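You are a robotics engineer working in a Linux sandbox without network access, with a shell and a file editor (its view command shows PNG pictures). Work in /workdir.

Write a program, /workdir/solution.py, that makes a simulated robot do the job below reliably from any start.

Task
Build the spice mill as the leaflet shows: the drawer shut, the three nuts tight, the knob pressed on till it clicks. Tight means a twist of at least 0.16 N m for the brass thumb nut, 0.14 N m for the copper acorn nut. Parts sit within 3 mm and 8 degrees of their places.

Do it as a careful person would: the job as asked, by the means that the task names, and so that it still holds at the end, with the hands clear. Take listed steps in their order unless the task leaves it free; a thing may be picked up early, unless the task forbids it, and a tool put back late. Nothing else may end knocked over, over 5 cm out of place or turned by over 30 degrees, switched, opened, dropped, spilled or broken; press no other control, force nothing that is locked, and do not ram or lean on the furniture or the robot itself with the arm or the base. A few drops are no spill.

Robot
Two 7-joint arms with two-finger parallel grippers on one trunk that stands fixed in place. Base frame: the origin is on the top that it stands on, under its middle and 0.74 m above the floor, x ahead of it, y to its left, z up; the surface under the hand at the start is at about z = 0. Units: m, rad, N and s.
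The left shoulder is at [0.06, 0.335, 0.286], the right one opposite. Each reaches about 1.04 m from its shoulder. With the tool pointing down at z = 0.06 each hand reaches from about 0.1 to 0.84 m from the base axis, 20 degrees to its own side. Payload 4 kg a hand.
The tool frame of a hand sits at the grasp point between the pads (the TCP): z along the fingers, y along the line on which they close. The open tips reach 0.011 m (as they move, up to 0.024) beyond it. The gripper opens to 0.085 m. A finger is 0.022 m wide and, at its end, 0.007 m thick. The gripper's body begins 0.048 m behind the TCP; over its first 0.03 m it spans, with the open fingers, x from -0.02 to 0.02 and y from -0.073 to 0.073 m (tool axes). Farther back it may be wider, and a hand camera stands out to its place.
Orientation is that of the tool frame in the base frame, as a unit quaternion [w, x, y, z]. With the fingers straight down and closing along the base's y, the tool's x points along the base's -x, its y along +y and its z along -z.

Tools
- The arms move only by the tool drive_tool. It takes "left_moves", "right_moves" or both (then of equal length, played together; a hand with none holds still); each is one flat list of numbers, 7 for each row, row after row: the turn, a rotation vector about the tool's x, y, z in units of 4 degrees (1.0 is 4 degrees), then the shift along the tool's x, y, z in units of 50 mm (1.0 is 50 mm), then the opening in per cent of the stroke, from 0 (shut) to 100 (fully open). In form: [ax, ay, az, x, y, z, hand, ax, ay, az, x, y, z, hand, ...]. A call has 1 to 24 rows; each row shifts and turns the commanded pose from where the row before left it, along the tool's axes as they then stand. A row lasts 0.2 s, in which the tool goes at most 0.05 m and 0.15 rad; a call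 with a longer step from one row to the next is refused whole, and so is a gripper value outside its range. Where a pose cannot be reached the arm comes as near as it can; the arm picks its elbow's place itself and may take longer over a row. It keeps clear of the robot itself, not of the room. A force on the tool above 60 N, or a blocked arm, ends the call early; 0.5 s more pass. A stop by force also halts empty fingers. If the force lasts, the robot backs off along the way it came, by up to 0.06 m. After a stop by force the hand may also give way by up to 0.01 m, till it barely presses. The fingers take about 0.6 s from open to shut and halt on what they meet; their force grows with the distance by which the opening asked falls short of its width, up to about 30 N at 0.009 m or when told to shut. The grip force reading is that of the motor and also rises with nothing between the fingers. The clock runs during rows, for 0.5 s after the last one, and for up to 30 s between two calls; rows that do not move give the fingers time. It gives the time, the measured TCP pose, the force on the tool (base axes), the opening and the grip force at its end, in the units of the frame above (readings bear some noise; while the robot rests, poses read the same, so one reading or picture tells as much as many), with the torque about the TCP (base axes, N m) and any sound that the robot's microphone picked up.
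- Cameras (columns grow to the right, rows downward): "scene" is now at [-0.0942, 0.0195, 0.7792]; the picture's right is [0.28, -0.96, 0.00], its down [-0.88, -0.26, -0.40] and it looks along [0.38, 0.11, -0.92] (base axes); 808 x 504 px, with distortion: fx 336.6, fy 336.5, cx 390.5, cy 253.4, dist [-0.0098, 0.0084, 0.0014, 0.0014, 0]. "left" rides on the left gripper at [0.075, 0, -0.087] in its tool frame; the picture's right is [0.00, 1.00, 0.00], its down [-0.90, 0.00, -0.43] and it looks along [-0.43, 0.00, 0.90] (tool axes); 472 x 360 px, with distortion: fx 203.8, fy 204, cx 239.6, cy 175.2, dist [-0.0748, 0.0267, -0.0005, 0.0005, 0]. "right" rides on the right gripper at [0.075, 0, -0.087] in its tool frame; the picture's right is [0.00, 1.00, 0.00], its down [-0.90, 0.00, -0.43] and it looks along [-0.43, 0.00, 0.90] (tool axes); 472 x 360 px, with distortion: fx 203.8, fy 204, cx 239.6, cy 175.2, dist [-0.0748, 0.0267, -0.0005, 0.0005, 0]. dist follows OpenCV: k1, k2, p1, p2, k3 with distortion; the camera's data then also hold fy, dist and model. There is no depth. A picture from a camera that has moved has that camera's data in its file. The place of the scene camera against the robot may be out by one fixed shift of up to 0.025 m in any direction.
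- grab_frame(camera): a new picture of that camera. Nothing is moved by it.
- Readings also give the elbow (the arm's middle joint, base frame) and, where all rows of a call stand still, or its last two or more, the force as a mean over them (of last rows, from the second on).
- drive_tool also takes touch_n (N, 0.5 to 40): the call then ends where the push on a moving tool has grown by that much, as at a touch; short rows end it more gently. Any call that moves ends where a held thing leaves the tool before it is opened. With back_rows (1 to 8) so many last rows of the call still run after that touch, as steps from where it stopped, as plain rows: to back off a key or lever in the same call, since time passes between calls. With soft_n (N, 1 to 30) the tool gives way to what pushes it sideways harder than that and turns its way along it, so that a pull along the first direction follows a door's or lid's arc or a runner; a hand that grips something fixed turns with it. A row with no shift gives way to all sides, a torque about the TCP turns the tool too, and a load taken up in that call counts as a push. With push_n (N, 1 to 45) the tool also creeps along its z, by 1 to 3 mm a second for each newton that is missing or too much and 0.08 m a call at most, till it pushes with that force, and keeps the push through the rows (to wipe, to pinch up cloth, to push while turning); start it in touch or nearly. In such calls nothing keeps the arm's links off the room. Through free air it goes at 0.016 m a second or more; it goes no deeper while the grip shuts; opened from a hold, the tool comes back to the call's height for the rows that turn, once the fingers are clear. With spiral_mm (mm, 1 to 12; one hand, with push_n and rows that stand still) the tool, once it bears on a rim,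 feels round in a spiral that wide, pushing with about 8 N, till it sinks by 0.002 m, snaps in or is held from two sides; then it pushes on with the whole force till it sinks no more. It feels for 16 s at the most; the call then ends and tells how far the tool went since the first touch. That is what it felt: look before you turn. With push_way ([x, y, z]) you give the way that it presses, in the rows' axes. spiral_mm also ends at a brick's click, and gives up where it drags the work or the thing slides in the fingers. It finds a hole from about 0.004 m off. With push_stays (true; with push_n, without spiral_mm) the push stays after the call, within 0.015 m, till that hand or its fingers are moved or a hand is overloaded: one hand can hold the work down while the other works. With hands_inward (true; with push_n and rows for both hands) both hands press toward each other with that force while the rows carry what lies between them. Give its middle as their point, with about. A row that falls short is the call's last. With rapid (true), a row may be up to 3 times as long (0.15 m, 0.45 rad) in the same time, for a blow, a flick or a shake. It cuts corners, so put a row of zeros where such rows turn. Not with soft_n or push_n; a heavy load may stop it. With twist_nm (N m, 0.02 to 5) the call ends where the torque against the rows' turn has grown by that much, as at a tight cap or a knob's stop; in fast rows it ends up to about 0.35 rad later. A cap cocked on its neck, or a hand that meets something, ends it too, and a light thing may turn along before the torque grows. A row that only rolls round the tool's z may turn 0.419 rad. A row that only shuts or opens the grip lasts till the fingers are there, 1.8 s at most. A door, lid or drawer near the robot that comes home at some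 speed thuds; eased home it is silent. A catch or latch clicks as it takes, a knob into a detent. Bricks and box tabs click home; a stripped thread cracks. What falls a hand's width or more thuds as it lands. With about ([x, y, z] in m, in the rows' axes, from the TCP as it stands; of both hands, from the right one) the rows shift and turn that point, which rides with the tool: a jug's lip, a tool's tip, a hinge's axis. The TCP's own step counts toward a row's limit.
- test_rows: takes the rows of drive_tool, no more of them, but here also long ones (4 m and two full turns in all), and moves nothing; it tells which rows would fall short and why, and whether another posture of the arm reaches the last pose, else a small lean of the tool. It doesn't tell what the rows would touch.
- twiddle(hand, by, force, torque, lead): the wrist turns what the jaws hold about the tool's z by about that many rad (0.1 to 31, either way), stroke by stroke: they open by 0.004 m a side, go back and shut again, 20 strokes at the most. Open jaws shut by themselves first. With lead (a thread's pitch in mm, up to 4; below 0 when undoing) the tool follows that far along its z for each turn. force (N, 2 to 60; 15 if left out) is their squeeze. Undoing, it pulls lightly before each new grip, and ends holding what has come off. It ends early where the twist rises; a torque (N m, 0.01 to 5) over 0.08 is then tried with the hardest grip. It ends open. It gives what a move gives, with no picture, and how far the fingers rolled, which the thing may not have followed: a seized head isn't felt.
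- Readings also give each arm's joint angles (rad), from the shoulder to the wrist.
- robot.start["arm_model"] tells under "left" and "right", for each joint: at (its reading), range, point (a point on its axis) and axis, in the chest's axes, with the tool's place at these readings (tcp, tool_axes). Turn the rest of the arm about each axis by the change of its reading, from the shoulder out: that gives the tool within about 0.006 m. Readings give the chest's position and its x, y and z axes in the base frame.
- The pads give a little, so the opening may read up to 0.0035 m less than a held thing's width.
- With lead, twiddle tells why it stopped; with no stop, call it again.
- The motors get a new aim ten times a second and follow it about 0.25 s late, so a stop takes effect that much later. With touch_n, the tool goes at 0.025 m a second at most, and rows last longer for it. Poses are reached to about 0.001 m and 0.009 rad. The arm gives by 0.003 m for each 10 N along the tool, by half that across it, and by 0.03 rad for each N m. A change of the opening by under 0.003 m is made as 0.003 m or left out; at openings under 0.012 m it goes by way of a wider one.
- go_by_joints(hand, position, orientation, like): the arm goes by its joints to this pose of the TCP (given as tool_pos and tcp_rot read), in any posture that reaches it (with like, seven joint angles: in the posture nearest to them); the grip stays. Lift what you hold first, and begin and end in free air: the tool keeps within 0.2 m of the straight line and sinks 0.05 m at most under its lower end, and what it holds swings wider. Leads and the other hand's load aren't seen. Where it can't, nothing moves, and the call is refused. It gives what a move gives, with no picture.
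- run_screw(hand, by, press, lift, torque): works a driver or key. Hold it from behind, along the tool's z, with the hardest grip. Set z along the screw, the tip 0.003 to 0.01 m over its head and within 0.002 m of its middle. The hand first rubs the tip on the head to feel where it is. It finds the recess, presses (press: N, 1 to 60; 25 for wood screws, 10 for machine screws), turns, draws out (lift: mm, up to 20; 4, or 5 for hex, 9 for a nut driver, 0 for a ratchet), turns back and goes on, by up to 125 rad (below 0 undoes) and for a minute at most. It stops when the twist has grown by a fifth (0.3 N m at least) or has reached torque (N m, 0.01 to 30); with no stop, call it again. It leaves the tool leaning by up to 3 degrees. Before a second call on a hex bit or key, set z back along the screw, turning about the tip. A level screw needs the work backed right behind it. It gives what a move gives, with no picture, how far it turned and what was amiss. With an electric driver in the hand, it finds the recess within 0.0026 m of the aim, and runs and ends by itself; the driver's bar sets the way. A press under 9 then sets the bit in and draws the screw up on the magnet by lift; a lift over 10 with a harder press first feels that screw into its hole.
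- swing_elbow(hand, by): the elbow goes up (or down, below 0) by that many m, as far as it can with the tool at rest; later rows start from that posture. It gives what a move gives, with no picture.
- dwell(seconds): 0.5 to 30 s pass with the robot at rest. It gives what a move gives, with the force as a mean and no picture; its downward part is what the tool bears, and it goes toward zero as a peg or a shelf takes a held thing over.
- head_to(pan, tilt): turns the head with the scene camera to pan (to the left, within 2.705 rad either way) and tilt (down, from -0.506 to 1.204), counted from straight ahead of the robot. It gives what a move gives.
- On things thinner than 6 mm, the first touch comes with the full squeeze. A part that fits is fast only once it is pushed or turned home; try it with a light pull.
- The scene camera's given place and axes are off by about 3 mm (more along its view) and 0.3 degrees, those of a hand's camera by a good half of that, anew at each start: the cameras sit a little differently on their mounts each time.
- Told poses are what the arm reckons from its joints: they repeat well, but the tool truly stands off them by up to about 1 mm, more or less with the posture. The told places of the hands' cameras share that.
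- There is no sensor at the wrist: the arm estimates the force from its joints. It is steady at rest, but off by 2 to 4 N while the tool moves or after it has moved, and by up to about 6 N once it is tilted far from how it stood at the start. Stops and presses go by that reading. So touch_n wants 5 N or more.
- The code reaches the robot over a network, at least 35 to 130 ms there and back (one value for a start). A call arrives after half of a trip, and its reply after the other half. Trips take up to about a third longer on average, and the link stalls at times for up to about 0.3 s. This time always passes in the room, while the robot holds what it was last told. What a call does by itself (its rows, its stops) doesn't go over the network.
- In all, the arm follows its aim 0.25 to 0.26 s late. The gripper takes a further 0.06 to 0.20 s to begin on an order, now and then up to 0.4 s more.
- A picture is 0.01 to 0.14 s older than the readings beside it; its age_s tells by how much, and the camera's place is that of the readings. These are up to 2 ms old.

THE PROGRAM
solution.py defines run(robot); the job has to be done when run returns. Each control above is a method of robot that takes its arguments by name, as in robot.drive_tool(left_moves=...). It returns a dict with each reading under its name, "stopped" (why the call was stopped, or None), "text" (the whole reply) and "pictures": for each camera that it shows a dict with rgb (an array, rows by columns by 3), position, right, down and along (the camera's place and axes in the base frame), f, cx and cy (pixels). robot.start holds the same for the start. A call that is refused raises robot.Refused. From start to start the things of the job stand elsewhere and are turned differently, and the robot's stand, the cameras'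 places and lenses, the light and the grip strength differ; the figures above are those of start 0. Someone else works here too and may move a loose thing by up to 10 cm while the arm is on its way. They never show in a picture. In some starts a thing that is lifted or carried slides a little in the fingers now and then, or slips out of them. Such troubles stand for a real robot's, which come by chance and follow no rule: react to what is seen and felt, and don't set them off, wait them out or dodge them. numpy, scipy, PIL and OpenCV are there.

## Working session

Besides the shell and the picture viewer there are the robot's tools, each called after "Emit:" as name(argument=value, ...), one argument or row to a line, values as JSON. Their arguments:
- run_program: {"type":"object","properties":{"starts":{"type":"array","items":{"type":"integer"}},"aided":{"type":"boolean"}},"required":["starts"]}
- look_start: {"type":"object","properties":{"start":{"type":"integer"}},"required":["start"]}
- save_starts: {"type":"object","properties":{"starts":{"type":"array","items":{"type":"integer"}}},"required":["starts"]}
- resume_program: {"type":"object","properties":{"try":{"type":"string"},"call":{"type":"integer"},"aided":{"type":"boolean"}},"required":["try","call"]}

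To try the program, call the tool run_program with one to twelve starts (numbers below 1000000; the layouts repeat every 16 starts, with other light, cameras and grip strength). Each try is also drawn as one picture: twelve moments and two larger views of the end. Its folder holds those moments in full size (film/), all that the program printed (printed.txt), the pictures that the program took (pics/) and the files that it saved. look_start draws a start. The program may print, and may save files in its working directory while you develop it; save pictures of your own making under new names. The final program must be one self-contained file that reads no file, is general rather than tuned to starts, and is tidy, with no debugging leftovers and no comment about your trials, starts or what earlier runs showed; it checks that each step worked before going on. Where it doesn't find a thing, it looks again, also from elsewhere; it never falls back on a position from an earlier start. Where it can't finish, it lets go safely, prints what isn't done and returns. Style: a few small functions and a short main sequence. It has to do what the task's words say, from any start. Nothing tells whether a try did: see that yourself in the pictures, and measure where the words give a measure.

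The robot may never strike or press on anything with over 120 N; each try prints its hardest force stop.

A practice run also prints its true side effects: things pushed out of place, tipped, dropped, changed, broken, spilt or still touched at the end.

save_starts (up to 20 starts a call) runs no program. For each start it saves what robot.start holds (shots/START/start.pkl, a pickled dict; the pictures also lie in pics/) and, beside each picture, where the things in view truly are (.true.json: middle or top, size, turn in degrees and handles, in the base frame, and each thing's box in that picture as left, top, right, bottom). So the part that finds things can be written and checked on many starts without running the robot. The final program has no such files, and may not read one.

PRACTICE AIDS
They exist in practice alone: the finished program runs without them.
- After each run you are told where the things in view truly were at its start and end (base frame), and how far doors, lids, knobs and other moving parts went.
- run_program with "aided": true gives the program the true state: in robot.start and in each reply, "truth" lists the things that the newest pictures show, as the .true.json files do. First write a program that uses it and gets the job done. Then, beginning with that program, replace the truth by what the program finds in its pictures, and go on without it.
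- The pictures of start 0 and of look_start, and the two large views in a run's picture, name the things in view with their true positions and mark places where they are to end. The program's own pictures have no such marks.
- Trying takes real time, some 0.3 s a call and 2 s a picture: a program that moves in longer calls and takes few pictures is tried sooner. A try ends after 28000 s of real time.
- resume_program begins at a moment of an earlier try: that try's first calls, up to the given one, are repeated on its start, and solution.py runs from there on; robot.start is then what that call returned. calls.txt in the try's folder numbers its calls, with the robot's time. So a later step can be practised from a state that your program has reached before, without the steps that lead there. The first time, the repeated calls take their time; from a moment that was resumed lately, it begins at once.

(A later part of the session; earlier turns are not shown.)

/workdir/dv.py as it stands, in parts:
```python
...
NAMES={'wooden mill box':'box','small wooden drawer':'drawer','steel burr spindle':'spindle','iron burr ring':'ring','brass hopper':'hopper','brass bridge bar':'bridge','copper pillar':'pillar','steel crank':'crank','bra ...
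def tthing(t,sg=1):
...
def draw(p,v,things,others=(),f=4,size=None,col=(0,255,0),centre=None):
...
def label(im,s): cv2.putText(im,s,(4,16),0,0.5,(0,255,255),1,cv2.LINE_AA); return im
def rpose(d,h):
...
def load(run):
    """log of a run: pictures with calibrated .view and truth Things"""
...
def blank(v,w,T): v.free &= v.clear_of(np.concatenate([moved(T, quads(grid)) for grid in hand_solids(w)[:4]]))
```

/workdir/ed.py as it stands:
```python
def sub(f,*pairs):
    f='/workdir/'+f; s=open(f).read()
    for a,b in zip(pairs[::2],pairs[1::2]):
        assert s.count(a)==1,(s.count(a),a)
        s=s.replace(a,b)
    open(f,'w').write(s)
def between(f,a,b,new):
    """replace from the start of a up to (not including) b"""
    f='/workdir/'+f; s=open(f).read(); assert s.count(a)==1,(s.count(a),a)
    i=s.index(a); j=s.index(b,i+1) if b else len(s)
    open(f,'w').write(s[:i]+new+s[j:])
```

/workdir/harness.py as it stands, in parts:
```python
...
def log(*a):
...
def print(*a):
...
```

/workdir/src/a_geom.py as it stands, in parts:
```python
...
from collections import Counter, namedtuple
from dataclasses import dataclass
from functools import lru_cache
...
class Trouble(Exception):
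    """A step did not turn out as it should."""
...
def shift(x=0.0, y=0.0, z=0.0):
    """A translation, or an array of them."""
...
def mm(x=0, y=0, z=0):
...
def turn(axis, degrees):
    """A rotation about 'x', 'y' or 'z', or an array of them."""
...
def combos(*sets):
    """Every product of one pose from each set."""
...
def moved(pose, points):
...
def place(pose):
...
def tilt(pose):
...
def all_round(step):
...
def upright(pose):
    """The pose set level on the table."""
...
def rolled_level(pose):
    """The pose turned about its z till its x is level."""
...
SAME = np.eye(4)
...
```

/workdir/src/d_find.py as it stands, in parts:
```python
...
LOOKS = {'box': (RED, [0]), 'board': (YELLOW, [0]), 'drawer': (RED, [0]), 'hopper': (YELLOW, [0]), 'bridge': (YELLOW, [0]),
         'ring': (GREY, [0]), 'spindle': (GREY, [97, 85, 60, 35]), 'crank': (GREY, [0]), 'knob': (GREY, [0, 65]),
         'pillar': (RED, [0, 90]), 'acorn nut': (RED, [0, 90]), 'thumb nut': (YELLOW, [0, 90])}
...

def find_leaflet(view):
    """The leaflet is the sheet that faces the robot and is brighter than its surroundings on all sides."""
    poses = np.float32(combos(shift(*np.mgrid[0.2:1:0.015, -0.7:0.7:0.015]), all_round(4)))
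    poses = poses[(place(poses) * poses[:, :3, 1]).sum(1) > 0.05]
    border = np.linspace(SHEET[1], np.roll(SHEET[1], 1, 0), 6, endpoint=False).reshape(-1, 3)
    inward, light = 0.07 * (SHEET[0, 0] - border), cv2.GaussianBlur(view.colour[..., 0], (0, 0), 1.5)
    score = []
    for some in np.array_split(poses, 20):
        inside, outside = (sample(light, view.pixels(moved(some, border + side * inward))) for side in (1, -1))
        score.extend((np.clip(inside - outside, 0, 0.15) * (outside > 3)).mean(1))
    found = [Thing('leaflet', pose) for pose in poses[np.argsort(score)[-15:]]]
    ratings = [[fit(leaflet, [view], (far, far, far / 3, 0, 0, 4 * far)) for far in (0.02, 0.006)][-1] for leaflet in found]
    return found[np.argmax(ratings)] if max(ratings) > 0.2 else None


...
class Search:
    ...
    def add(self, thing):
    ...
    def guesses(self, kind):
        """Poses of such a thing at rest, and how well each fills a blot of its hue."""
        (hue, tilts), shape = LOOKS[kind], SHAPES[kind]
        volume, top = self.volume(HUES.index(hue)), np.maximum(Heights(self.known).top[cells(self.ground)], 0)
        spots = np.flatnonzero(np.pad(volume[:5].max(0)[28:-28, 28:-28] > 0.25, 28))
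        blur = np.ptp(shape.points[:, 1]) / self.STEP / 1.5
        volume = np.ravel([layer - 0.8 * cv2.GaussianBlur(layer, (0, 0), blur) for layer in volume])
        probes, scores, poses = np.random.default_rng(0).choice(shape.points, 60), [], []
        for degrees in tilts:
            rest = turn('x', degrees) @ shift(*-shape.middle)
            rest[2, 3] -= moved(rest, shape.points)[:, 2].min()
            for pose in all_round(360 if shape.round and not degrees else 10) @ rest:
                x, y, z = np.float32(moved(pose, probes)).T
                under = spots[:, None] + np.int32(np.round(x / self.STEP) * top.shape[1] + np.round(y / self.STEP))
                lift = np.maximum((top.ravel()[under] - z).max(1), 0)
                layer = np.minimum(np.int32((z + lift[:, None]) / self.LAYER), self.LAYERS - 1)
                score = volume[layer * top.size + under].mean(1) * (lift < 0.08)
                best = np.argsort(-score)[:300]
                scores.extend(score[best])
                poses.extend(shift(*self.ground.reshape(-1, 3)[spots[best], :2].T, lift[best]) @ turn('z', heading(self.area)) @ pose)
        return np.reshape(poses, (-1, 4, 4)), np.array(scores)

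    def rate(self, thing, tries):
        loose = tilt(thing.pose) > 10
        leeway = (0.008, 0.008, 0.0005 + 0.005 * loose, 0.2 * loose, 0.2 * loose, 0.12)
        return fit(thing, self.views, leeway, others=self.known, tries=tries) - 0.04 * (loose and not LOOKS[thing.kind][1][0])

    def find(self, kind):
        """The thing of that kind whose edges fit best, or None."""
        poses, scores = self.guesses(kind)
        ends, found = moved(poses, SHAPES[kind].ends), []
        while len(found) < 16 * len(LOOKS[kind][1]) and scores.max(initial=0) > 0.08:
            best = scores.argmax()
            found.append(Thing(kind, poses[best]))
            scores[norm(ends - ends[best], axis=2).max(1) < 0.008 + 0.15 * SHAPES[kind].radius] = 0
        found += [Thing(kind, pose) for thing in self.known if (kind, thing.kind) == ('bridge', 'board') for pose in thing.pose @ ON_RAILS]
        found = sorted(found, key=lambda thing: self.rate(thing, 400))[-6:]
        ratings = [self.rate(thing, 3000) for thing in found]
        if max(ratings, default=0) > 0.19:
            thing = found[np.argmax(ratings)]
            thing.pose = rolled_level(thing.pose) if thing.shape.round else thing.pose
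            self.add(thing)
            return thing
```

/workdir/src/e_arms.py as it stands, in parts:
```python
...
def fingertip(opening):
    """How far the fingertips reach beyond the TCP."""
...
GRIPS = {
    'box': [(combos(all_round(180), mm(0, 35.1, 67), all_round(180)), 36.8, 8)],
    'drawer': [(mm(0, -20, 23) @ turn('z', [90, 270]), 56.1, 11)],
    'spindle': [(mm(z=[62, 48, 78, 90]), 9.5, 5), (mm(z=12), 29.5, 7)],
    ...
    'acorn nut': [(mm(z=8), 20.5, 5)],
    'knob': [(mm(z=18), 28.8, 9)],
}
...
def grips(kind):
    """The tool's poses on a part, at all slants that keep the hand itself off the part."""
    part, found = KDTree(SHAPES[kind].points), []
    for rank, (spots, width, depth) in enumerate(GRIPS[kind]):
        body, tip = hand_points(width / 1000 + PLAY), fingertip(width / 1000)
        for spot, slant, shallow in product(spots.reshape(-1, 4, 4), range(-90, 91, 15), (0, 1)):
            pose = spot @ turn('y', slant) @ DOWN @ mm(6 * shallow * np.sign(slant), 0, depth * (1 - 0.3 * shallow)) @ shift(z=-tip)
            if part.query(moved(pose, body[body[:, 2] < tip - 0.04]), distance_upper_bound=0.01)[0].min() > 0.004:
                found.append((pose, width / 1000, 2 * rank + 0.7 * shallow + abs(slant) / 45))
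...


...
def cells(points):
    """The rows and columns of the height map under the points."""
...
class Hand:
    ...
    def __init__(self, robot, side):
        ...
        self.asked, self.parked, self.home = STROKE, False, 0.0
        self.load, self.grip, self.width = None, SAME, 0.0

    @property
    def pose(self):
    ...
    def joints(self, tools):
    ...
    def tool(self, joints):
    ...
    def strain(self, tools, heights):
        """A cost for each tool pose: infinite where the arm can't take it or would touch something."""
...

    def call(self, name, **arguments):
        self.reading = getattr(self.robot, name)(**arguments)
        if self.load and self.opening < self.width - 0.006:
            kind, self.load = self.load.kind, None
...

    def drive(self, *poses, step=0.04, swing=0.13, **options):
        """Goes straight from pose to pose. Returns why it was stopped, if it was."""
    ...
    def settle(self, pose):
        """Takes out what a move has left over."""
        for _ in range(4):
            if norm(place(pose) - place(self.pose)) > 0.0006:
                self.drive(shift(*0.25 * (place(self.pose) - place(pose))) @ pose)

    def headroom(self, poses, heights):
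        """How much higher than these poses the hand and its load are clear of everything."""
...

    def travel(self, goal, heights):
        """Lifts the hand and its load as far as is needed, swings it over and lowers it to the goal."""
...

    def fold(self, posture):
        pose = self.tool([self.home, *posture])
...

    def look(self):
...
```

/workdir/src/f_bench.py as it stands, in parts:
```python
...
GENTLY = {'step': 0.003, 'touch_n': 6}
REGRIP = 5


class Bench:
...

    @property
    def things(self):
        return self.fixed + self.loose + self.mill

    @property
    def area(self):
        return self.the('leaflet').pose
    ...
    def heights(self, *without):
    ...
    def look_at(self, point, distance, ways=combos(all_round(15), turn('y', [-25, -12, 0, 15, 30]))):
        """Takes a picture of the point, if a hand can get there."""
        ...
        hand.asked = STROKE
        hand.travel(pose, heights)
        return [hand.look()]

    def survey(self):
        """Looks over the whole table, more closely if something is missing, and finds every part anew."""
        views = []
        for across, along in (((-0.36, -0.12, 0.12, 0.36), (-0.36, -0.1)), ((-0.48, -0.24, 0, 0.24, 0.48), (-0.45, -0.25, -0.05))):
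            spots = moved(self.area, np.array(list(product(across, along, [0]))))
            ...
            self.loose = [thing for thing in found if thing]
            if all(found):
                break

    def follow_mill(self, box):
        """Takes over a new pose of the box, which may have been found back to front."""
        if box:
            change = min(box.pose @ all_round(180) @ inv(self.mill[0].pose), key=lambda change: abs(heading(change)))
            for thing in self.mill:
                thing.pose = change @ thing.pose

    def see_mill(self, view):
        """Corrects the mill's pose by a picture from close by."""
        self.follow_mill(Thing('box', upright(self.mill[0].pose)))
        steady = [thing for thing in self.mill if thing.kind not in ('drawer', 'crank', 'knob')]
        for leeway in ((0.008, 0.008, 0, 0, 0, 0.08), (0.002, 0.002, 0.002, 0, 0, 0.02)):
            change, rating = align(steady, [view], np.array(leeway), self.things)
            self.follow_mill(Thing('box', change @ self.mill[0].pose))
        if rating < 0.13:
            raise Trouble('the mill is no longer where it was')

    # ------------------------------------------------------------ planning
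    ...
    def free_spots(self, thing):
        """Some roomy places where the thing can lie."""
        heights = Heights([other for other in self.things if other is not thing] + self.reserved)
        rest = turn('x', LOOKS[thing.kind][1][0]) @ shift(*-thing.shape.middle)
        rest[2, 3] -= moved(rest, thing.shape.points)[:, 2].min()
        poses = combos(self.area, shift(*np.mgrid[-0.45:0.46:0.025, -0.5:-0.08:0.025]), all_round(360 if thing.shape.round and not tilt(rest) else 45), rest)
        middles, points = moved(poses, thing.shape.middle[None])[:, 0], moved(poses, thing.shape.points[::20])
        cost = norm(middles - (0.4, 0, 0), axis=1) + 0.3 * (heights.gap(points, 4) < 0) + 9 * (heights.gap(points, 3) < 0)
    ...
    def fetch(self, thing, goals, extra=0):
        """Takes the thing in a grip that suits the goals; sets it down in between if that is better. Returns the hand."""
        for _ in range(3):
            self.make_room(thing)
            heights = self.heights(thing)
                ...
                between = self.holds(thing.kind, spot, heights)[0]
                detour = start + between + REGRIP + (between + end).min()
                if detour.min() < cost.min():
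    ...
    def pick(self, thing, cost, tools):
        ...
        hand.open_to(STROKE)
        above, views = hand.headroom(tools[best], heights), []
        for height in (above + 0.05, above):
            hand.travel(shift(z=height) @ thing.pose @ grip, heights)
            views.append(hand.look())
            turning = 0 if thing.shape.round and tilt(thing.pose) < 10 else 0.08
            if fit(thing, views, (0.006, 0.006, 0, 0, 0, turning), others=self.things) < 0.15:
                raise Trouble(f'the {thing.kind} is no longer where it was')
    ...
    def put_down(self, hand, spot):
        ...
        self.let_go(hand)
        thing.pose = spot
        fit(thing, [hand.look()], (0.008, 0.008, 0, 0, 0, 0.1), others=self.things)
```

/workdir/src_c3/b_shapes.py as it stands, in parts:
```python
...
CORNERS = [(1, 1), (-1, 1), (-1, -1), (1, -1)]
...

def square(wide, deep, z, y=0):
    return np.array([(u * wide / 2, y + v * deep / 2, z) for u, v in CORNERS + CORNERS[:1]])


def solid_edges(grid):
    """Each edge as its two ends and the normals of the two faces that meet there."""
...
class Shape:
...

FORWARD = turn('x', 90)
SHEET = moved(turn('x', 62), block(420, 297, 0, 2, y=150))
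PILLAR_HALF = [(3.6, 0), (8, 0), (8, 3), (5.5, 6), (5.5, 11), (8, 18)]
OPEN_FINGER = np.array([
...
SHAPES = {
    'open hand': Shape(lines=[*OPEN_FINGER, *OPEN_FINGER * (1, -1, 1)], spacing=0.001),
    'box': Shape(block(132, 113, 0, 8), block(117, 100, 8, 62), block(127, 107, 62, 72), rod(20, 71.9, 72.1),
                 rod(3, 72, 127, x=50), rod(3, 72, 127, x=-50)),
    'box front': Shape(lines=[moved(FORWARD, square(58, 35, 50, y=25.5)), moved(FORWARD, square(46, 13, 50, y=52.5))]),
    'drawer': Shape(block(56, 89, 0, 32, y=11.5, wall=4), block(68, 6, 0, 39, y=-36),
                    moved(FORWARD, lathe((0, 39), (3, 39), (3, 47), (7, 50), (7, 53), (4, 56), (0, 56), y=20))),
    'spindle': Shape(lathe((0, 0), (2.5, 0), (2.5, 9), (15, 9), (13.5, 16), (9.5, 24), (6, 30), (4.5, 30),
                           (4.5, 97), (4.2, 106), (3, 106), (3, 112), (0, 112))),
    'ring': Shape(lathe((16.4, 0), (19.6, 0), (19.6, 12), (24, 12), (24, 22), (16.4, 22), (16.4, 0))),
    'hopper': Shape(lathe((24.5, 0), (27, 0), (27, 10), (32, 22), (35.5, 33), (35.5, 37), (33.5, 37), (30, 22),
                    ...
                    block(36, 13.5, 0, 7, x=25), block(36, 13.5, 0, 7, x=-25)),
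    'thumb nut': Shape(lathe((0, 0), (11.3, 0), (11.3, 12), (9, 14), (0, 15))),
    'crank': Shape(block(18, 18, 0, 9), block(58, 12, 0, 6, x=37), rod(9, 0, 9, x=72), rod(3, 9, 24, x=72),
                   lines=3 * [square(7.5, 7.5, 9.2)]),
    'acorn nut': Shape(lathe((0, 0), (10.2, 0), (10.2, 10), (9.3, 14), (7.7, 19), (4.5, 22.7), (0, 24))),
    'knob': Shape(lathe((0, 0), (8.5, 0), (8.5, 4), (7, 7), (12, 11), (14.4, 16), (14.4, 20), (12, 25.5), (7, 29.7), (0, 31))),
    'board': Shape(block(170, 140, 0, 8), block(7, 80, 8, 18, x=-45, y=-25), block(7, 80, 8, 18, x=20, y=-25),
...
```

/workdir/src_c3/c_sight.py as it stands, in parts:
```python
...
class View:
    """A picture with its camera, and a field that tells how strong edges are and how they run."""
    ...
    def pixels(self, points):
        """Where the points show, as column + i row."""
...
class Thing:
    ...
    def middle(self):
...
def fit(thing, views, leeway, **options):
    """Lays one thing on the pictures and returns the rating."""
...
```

```bash
cd /workdir && python - <<'E'
from dv import *
ims=[]
for r in ('11','13','1','5'):
    d=load('025_start'+r); got=set()
    for i,p in enumerate(d['pics']):
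        T=[tthing(t) for t in p['truth'] or [] if t['name'] in NAMES]; box=[t for t in T if t.kind=='box']; dr=[t for t in T if t.kind=='drawer']
        if not box or dr and norm(dr[0].middle-box[0].middle)<.09: continue
        for k,pose in enumerate(box[0].pose@all_round(180)):
            e=moved(inv(pose@mm(0,-50,35)),place(p['view'].pose))[0]; c=p['view'].pixels(place(pose@mm(0,-50,35)))
            if k not in got and norm(e)<.36 and -e[1]/norm(e)>.45 and 30<c.real<440 and 30<c.imag<200:
                got.add(k); t=Thing('box front',pose); q=fit(t,[p['view']],(.002,.002,.001,0,0,0),others=T)
                ims.append(cv2.resize(label(draw(p,p['view'],[t],f=2.2*norm(e)/.15,size=380),f'{r}:{i} {k} {q:.2f}'),(300,300)))
cv2.imwrite('v/sp.png',np.vstack([np.hstack((ims+ims)[i:i+4]) for i in (0,4)]))
E
```

```text
(no output)
```

View /workdir/v/sp.png

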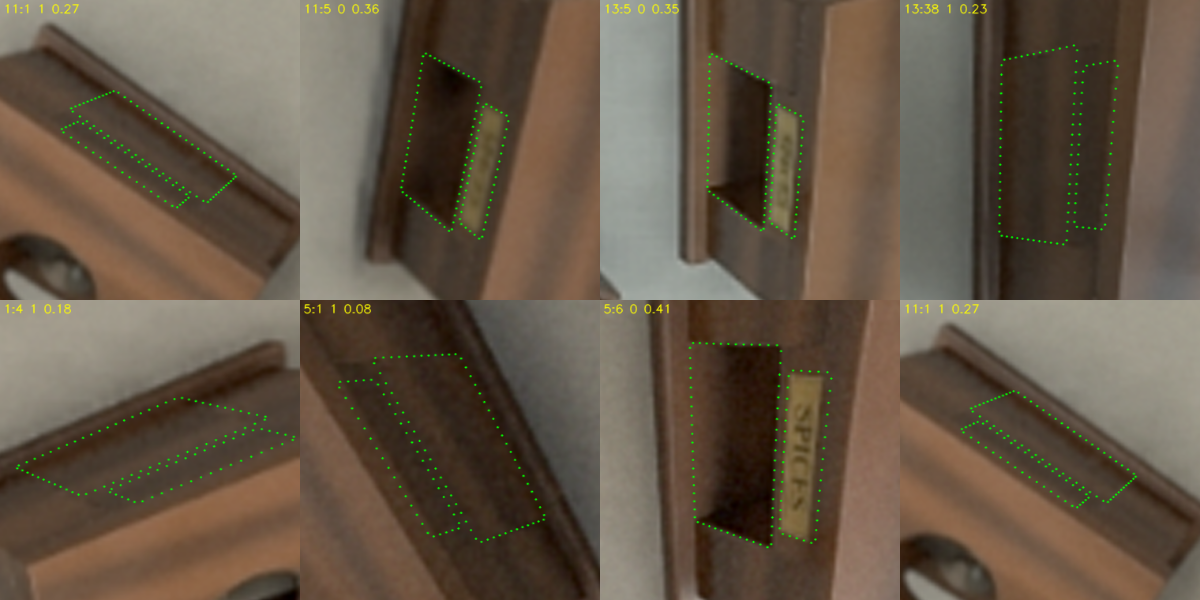

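```bash
cd /workdir && cat r1.txt; python - <<'E'
from ed import *
sub('src/a_geom.py',"from dataclasses","from contextlib import contextmanager, suppress\nfrom dataclasses")
sub('src/b_shapes.py',"""    'box front': Shape(lines=[moved(FORWARD, square(58, 35, 50, y=25.5)), moved(FORWARD, square(46, 13, 50, y=52.5))]),
""","",'''def square(wide, deep, z, y=0):
    return np.array([(u * wide / 2, y + v * deep / 2, z) for u, v in CORNERS + CORNERS[:1]])


''',"","3 * [square(7.5, 7.5, 9.2)]","3 * [[(3.75 * u, 3.75 * v, 9.2) for u, v in CORNERS + CORNERS[:1]]]",
"FORWARD = turn('x', 90)\n","","moved(FORWARD, lathe","moved(turn('x', 90), lathe",
"[(3.6, 0), (8, 0), (8, 3), (5.5, 6), (5.5, 11), (8, 18)]","[(3.6, 0), (8.5, 0), (8.5, 2), (6, 7), (6, 11.5), (8, 19)]",
"(19.6, 0), (19.6, 12), (24, 12), (24, 22), (16.4, 22)","(19, 0), (19, 11.5), (24.3, 11.5), (24.3, 22), (16.7, 22)",
"(0, 0), (11.3, 0), (11.3, 12), (9, 14), (0, 15)","(0, 9), (3, 9), (3, 0), (8, 0), (8, 4.3), (11.3, 4.3), (11.3, 12), (10.2, 14.3), (0, 15.2)",
"(0, 0), (10.2, 0), (10.2, 10), (9.3, 14)","(0, 9), (3, 9), (3, 0), (10, 0), (10, 11.5), (9.3, 13.2)")

# ---- finding
between('src/d_find.py',"LOOKS = ","def find_leaflet",'''LOOKS = {'box': (RED, [0]), 'board': (YELLOW, [0]), 'drawer': (RED, [0]), 'hopper': (YELLOW, [0, 77, 180]),
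         'bridge': (YELLOW, [0]), 'ring': (GREY, [0, 80, 180]), 'spindle': (GREY, [97, 85, 60, 35]),
         'crank': (GREY, [0]), 'knob': (GREY, [0, 73, 180]), 'pillar': (RED, [0, 90]),
         'acorn nut': (RED, [0, 90, 106]), 'thumb nut': (YELLOW, [0, 62, 90, 180])}
ON_RAILS = shift(-0.012, [-0.05, -0.035, -0.02], 0.018)


def resting(kind, degrees, step):
    """The poses of such a thing that lies at this tilt with its middle over the origin, all round in steps."""
    shape = SHAPES[kind]
    pose = turn('x', degrees) @ shift(*-shape.middle)
    pose[2, 3] -= moved(pose, shape.points)[:, 2].min()
    return all_round(360 if shape.round and degrees in (0, 180) else step) @ pose


def rate(thing, views, others, tries):
    """Lays a thing at rest on the pictures and returns the rating, less a little if it has tipped over."""
    lying = 10 < tilt(thing.pose) < 170
    rocking = 0.2 * (thing.kind == 'spindle') + 0.03 * lying
    rating = fit(thing, views, (0.008, 0.008, 0.0005 + 0.025 * rocking, rocking, rocking, 0.12), others=others, tries=tries)
    if thing.shape.round:
        thing.pose = rolled_level(thing.pose)
    return rating - 0.03 * thing.tipped


''')
sub('src/d_find.py','''        for degrees in tilts:
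            rest = turn('x', degrees) @ shift(*-shape.middle)
            rest[2, 3] -= moved(rest, shape.points)[:, 2].min()
            for pose in all_round(360 if shape.round and not degrees else 10) @ rest:
''','''        for degrees in tilts:
            for pose in resting(kind, degrees, 10):
''')
between('src/d_find.py',"    def rate(self","    def find(self","")
between('src/d_find.py',"        found = sorted(found, key",None,'''        found = sorted(found, key=lambda thing: rate(thing, self.views, self.known, 400))[-6:]
        ratings = [rate(thing, self.views, self.known, 3000) for thing in found]
        if max(ratings, default=0) > 0.19:
            self.add(found[np.argmax(ratings)])
            return self.known[-1]


''')
sub('src/c_sight.py','''    @property
    def points(self):''','''    @property
    def tipped(self):
        return tilt(self.pose) > 25 and self.kind != 'spindle'

    @property
    def points(self):''')

# ---- arms
sub('src/e_arms.py',"mm(0, 35.1, 67), all_round(180)), 36.8, 8","mm(0, 37, 67), all_round(180)), 33.5, 8","mm(0, -20, 23)","mm(0, -13, 23)",
"(mm(z=18), 28.8, 9)","(mm(z=20), 28.8, 10)",
'''fingertip(width / 1000)
''','''fingertip(width / 1000)
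        if kind == 'box':  # one finger goes into its hole, which the shape lacks
            body = body[body[:, 2] < tip - 0.02]
''',"body[body[:, 2] < tip - 0.04]), distance_upper_bound=0.01)[0].min() > 0.004","body), distance_upper_bound=0.01)[0].min() > 0.0035",
"None, SAME, 0.0\n","None, SAME, 0.0\n        self.clicked = False\n",
"**arguments)\n        if self.load","**arguments)\n        self.clicked |= 'heard: snap' in self.reading['text']\n        if self.load")
between('src/e_arms.py',"    def travel(","    def fold",'''    def ways(self, goal, heights):
        """Paths to the goal, from a wide swing to a straight line, each lifted as far as is needed."""
        ends = self.joints(np.array([self.pose, goal]))
        swing = self.tool(np.linspace(*ends, 3 + int(abs((ends[1] - ends[0]) * (30, 30, 15, 8, 8, 6)).max())))
        line = np.linspace(place(self.pose), place(goal), len(swing))
        for bow in (1, 0.5, 0):
            way = swing.copy()
            way[:, :3, 3] = line + (place(swing) - line) * (bow, bow, 0)
            level = way[:, 2, 3] + self.headroom(way, heights)
            level = np.minimum(np.maximum.accumulate(level), np.maximum.accumulate(level[::-1])[::-1])
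            way[:, 2, 3] = [level[max(i - 2, 0):i + 3].max() for i in range(len(way))]
            yield way

    def travel(self, goal, heights):
        """Takes the hand and its load over everything to the goal."""
        way = min(self.ways(goal, heights), key=lambda way: np.minimum(self.strain(way, heights), 30).mean() + 20 * way[:, 2, 3].mean())
        stopped = self.drive(way[0]) or self.drive(*way[1:])
        if stopped or norm(place(way[-1]) - place(self.pose)) > 0.03 or self.drive(goal, step=0.025):
            raise Trouble(f'the {self.side} arm was held up on its way')

''')

# ---- bench
sub('src/f_bench.py','''        hand.travel(pose, heights)
        return [hand.look()]''','''        with suppress(Trouble):
            hand.travel(pose, heights)
        return [hand.look()]''',
'''        views = []
        for across''','''        views, before = [], self.loose
        for across''',
'''            if all(found):
                break
''','''            if all(found):
                break
        for thing in self.loose:
            shifted = before and all(norm(thing.middle - old.middle) > 0.004 for old in before)
            if len(LOOKS[thing.kind][1]) > 1 and (shifted or thing.tipped):
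                self.inspect(thing)

    def inspect(self, thing):
        """Looks closely from three sides at which way up a thing lies."""
        views = [view for side in (0, 120, 240)
                 for view in self.look_at(thing.middle, 0.19, turn('z', side) @ OBLIQUE)]
        poses = np.concatenate([resting(thing.kind, degrees, 20) for degrees in LOOKS[thing.kind][1]])
        poses = shift(*thing.middle[:2]) @ poses
        points = moved(poses, thing.shape.points)
        lifts = np.maximum(self.heights(thing).top[cells(points)] - points[..., 2], 0).max(1)
        found = [Thing(thing.kind, pose) for pose in [thing.pose, *poses[lifts > 0], *shift(z=lifts) @ poses]]
        found = sorted(found, key=lambda other: rate(other, views, set(self.things) - {thing}, 400))[-8:]
        if views:
            thing.pose = max(found, key=lambda other: rate(other, views, set(self.things) - {thing}, 3000)).pose
''',"REGRIP = 5\n","REGRIP = 5\nOBLIQUE = combos(turn('z', [-30, 0, 30]), np.r_[turn('y', [-12, -25]), turn('z', [180]) @ turn('y', 62)])\n",
"if rating < 0.13","if rating < 0.17",
'''        """Some roomy places where the thing can lie."""''','''        """Some roomy places where the thing can lie. One that has tipped over is let go nearly upright, or first on its side."""''',
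'''        rest = turn('x', LOOKS[thing.kind][1][0]) @ shift(*-thing.shape.middle)
        rest[2, 3] -= moved(rest, thing.shape.points)[:, 2].min()
        poses = combos(self.area, shift(*np.mgrid[-0.45:0.46:0.025, -0.5:-0.08:0.025]), all_round(360 if thing.shape.round and not tilt(rest) else 45), rest)
''','''        rests = resting(thing.kind, LOOKS[thing.kind][1][0], 45)
        if thing.tipped:
            rests = shift(z=0.003) @ resting(thing.kind, 85 if tilt(thing.pose) > 130 else 20 if 'nut' in thing.kind else 10, 45)
        poses = combos(self.area, shift(*np.mgrid[-0.45:0.46:0.025, -0.5:-0.08:0.025]), rests)
''',"REGRIP + (between + end).min()","REGRIP + min((between + end).min(), 30)",
"        for _ in range(3):\n            self.make_room","        for _ in range(4):\n            self.make_room",
'''        above, views = hand.headroom(tools[best], heights), []
''','''        above, turning = hand.headroom(tools[best], heights), 0 if thing.shape.round and tilt(thing.pose) < 10 else 0.08
''','''            views.append(hand.look())
            turning = 0 if thing.shape.round and tilt(thing.pose) < 10 else 0.08
            if fit(thing, views, (0.006, 0.006, 0, 0, 0, turning), others=self.things) < 0.15:''','''            if fit(thing, [hand.look()], (0.005, 0.005, 0, 0, 0, turning), others=self.things) < 0.15:''',
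"        thing.pose = spot\n","        thing.pose = upright(spot) if tilt(spot) < 25 else spot\n")
E
cat > t10.py <<'E'
# in-hand fit test: horizontal error of the foot, relative to truth
from dv import *
from collections import defaultdict
S=[]
for r in sorted(sum([glob.glob(f'runs/{a}_*') for a in sys.argv[1:]],[])):
    d=pickle.load(open(r+'/log.pkl','rb'))
    for i,p in enumerate(d['pics']):
        if 'carry' in p['why'] and p['cam'] in p['loads']:
            h=p['cam']; k,g=p['loads'][h]; T=rpose(p['read'],h); v=View(p); v.pose=T@d['mounts'][h]; blank(v,p['read'][h+'_opening'],T)
            C=[tthing(x) for x in p['truth'] if NAMES.get(x['name'])==k]
            if C and k not in('box','drawer') and tilt(T@g)<20: S.append((r[14:],i,k,g,T,v,min(C,key=lambda x:norm(x.middle-place(T)))))
for lee in ((0,0,0),(.003,0,0),(.003,0,.001),(.002,0,.002),(.003,0,.003),(.002,.0003,.001)):
    R=defaultdict(list)
    for r,i,k,g,T,v,x in S:
        t=Thing(k,T@g); long=t.shape.radius>.04 and k!='hopper'
        q=fit(t,[v],(*lee,0,.06*long,.04*(k=='bridge')),frame=T@shift(z=.017),tries=4000) if any(lee) else 0
        R[k].append(1000*norm((t.middle-x.middle)[:2]))
    print(lee,*[f'{k[:5]} {np.mean(e):.1f}/{max(e):.1f}' for k,e in sorted(R.items())])
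E
python t10.py 025
```

```text
knob 66 [8.8, 4.0, 7.5, 7.5, 11.8, 12.5, 14.4, 18.5, 22.0, 12.0, 27.0, 7.0, 30.2, 31.3] 0.456 bias along/across [ 0.1 -0. ] [0.87 0.65]
knob 66 [8.0, 4.0, 8.3, 6.7, 10.7, 12.5, 13.6, 18.2, 23.6, 12.5, 26.2, 7.0, 30.2, 31.3] 0.543 bias along/across [-0.28  0.02] [0.82 0.64]
(0, 0, 0) acorn 0.7/1.4 bridg 1.0/1.4 crank 0.6/1.0 hoppe 0.6/1.1 knob 1.3/2.3 pilla 0.9/2.8 ring 0.8/1.7 spind 1.0/1.5 thumb 1.3/2.0
(0.003, 0, 0) acorn 0.7/1.2 bridg 1.1/1.8 crank 0.6/1.1 hoppe 1.1/1.9 knob 2.8/4.5 pilla 0.7/1.8 ring 1.0/1.7 spind 1.1/2.3 thumb 0.7/1.2
(0.003, 0, 0.001) acorn 1.0/1.9 bridg 1.0/1.6 crank 0.7/1.1 hoppe 0.6/0.9 knob 2.2/4.2 pilla 0.5/1.5 ring 1.3/1.5 spind 1.5/2.4 thumb 0.9/1.5
(0.002, 0, 0.002) acorn 1.6/2.3 bridg 1.2/1.5 crank 0.7/1.0 hoppe 0.7/1.3 knob 2.1/3.8 pilla 0.5/1.5 ring 1.4/1.7 spind 2.0/2.4 thumb 1.0/1.9
(0.003, 0, 0.003) acorn 1.9/2.8 bridg 1.4/1.6 crank 0.8/1.2 hoppe 0.7/1.3 knob 0.5/0.6 pilla 0.6/1.5 ring 1.4/1.8 spind 2.4/3.1 thumb 1.1/1.9
(0.002, 0.0003, 0.001) acorn 1.0/2.0 bridg 1.0/1.6 crank 0.6/0.9 hoppe 0.6/0.9 knob 2.1/4.1 pilla 0.6/1.5 ring 1.2/1.5 spind 1.4/2.1 thumb 0.9/1.4
```

```bash
cd /workdir && python - <<'E'
from ed import *
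sub('src/b_shapes.py',"(0, 0), (8.5, 0), (8.5, 4), (7, 7), (12, 11), (14.4, 16), (14.4, 20), (12, 25.5), (7, 29.7), (0, 31)","(0, 0), (8.2, 0), (8.2, 6.7), (11, 12.5), (13.8, 18.2), (13.8, 23), (12.3, 26.2), (7, 30), (0, 31.2)")
sub('t10.py',"frame=T@shift(z=.017)","frame=shift(*place(T @ shift(z=0.017))) @ turn('z', np.degrees(np.arctan2(-T[0,1], T[1,1])))","(.002,.0003,.001)","(.002,0,.0007)")
E
python t10.py 025
```

```text
(0, 0, 0) acorn 0.7/1.4 bridg 1.0/1.4 crank 0.6/1.0 hoppe 0.6/1.1 knob 1.3/2.3 pilla 0.9/2.8 ring 0.8/1.7 spind 1.0/1.5 thumb 1.3/2.0
(0.003, 0, 0) acorn 0.7/1.2 bridg 1.1/2.2 crank 0.6/1.1 hoppe 0.9/1.6 knob 1.9/3.5 pilla 0.6/1.5 ring 1.3/2.2 spind 1.8/3.1 thumb 0.7/1.2
(0.003, 0, 0.001) acorn 1.0/1.9 bridg 1.1/1.8 crank 0.7/1.1 hoppe 0.6/1.0 knob 0.8/1.1 pilla 0.5/1.5 ring 1.4/1.7 spind 2.6/4.4 thumb 0.9/1.4
(0.002, 0, 0.002) acorn 1.7/2.4 bridg 1.2/1.5 crank 0.7/1.0 hoppe 0.6/1.3 knob 0.6/0.6 pilla 0.5/1.5 ring 1.4/1.7 spind 2.0/2.3 thumb 1.0/1.9
(0.003, 0, 0.003) acorn 1.9/2.7 bridg 1.4/1.6 crank 0.8/1.4 hoppe 0.6/1.3 knob 0.5/0.6 pilla 0.6/1.5 ring 1.4/1.8 spind 2.4/3.0 thumb 1.1/1.9
(0.002, 0, 0.0007) acorn 0.9/1.6 bridg 1.0/1.9 crank 0.7/1.1 hoppe 0.7/1.0 knob 1.0/1.6 pilla 0.6/1.5 ring 1.3/1.6 spind 1.9/2.4 thumb 0.8/1.3
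```

```bash
cd /workdir && cat >> t10.py <<'E'
ims=[]
for r,i,k,g,T,v,x in S:
    if k=='spindle':
        t=Thing(k,T@g); p=pickle.load(open(f'runs/{sys.argv[1]}_start{r}/log.pkl','rb'))['pics'][i]
        q=fit(t,[v],(.003,0,.003,0,.06,0),frame=T@shift(z=.017),tries=4000); print(r,i,round(q,2),(1000*(t.middle-x.middle)@T[:3,:3]).round(1),round(tilt(t.pose),1),round(tilt(x.pose)))
        v.free[:]=1; ims.append(draw(p,v,[t],f=3.6,size=760)[:,255:505])
cv2.imwrite('v/sp.png',np.hstack(ims[:6]))
E
sed -i 's/^for lee in .*/for lee in ((0,0,0),(.0025,0,.0008)):/' t10.py; python t10.py 025
```

```text
(0, 0, 0) acorn 0.7/1.4 bridg 1.0/1.4 crank 0.6/1.0 hoppe 0.6/1.1 knob 1.3/2.3 pilla 0.9/2.8 ring 0.8/1.7 spind 1.0/1.5 thumb 1.3/2.0
(0.0025, 0, 0.0008) acorn 0.9/1.8 bridg 1.1/1.9 crank 0.6/1.1 hoppe 0.7/1.0 knob 0.9/1.4 pilla 0.6/1.5 ring 1.4/1.7 spind 2.1/3.0 thumb 0.8/1.4
15 68 0.31 [0.9 1.1 3.4] 0.4 1
2 26 0.27 [-0.5  0.5  2.2] 0.6 0
4 95 0.28 [1.1 0.1 2.9] 1.1 0
5 36 0.26 [-1.9  0.2 -1.9] 0.5 0
9 22 0.33 [0.2 0.6 1.7] 1.5 2
9 45 0.32 [ 0.6 -0.4  3.3] 0.3 2
```

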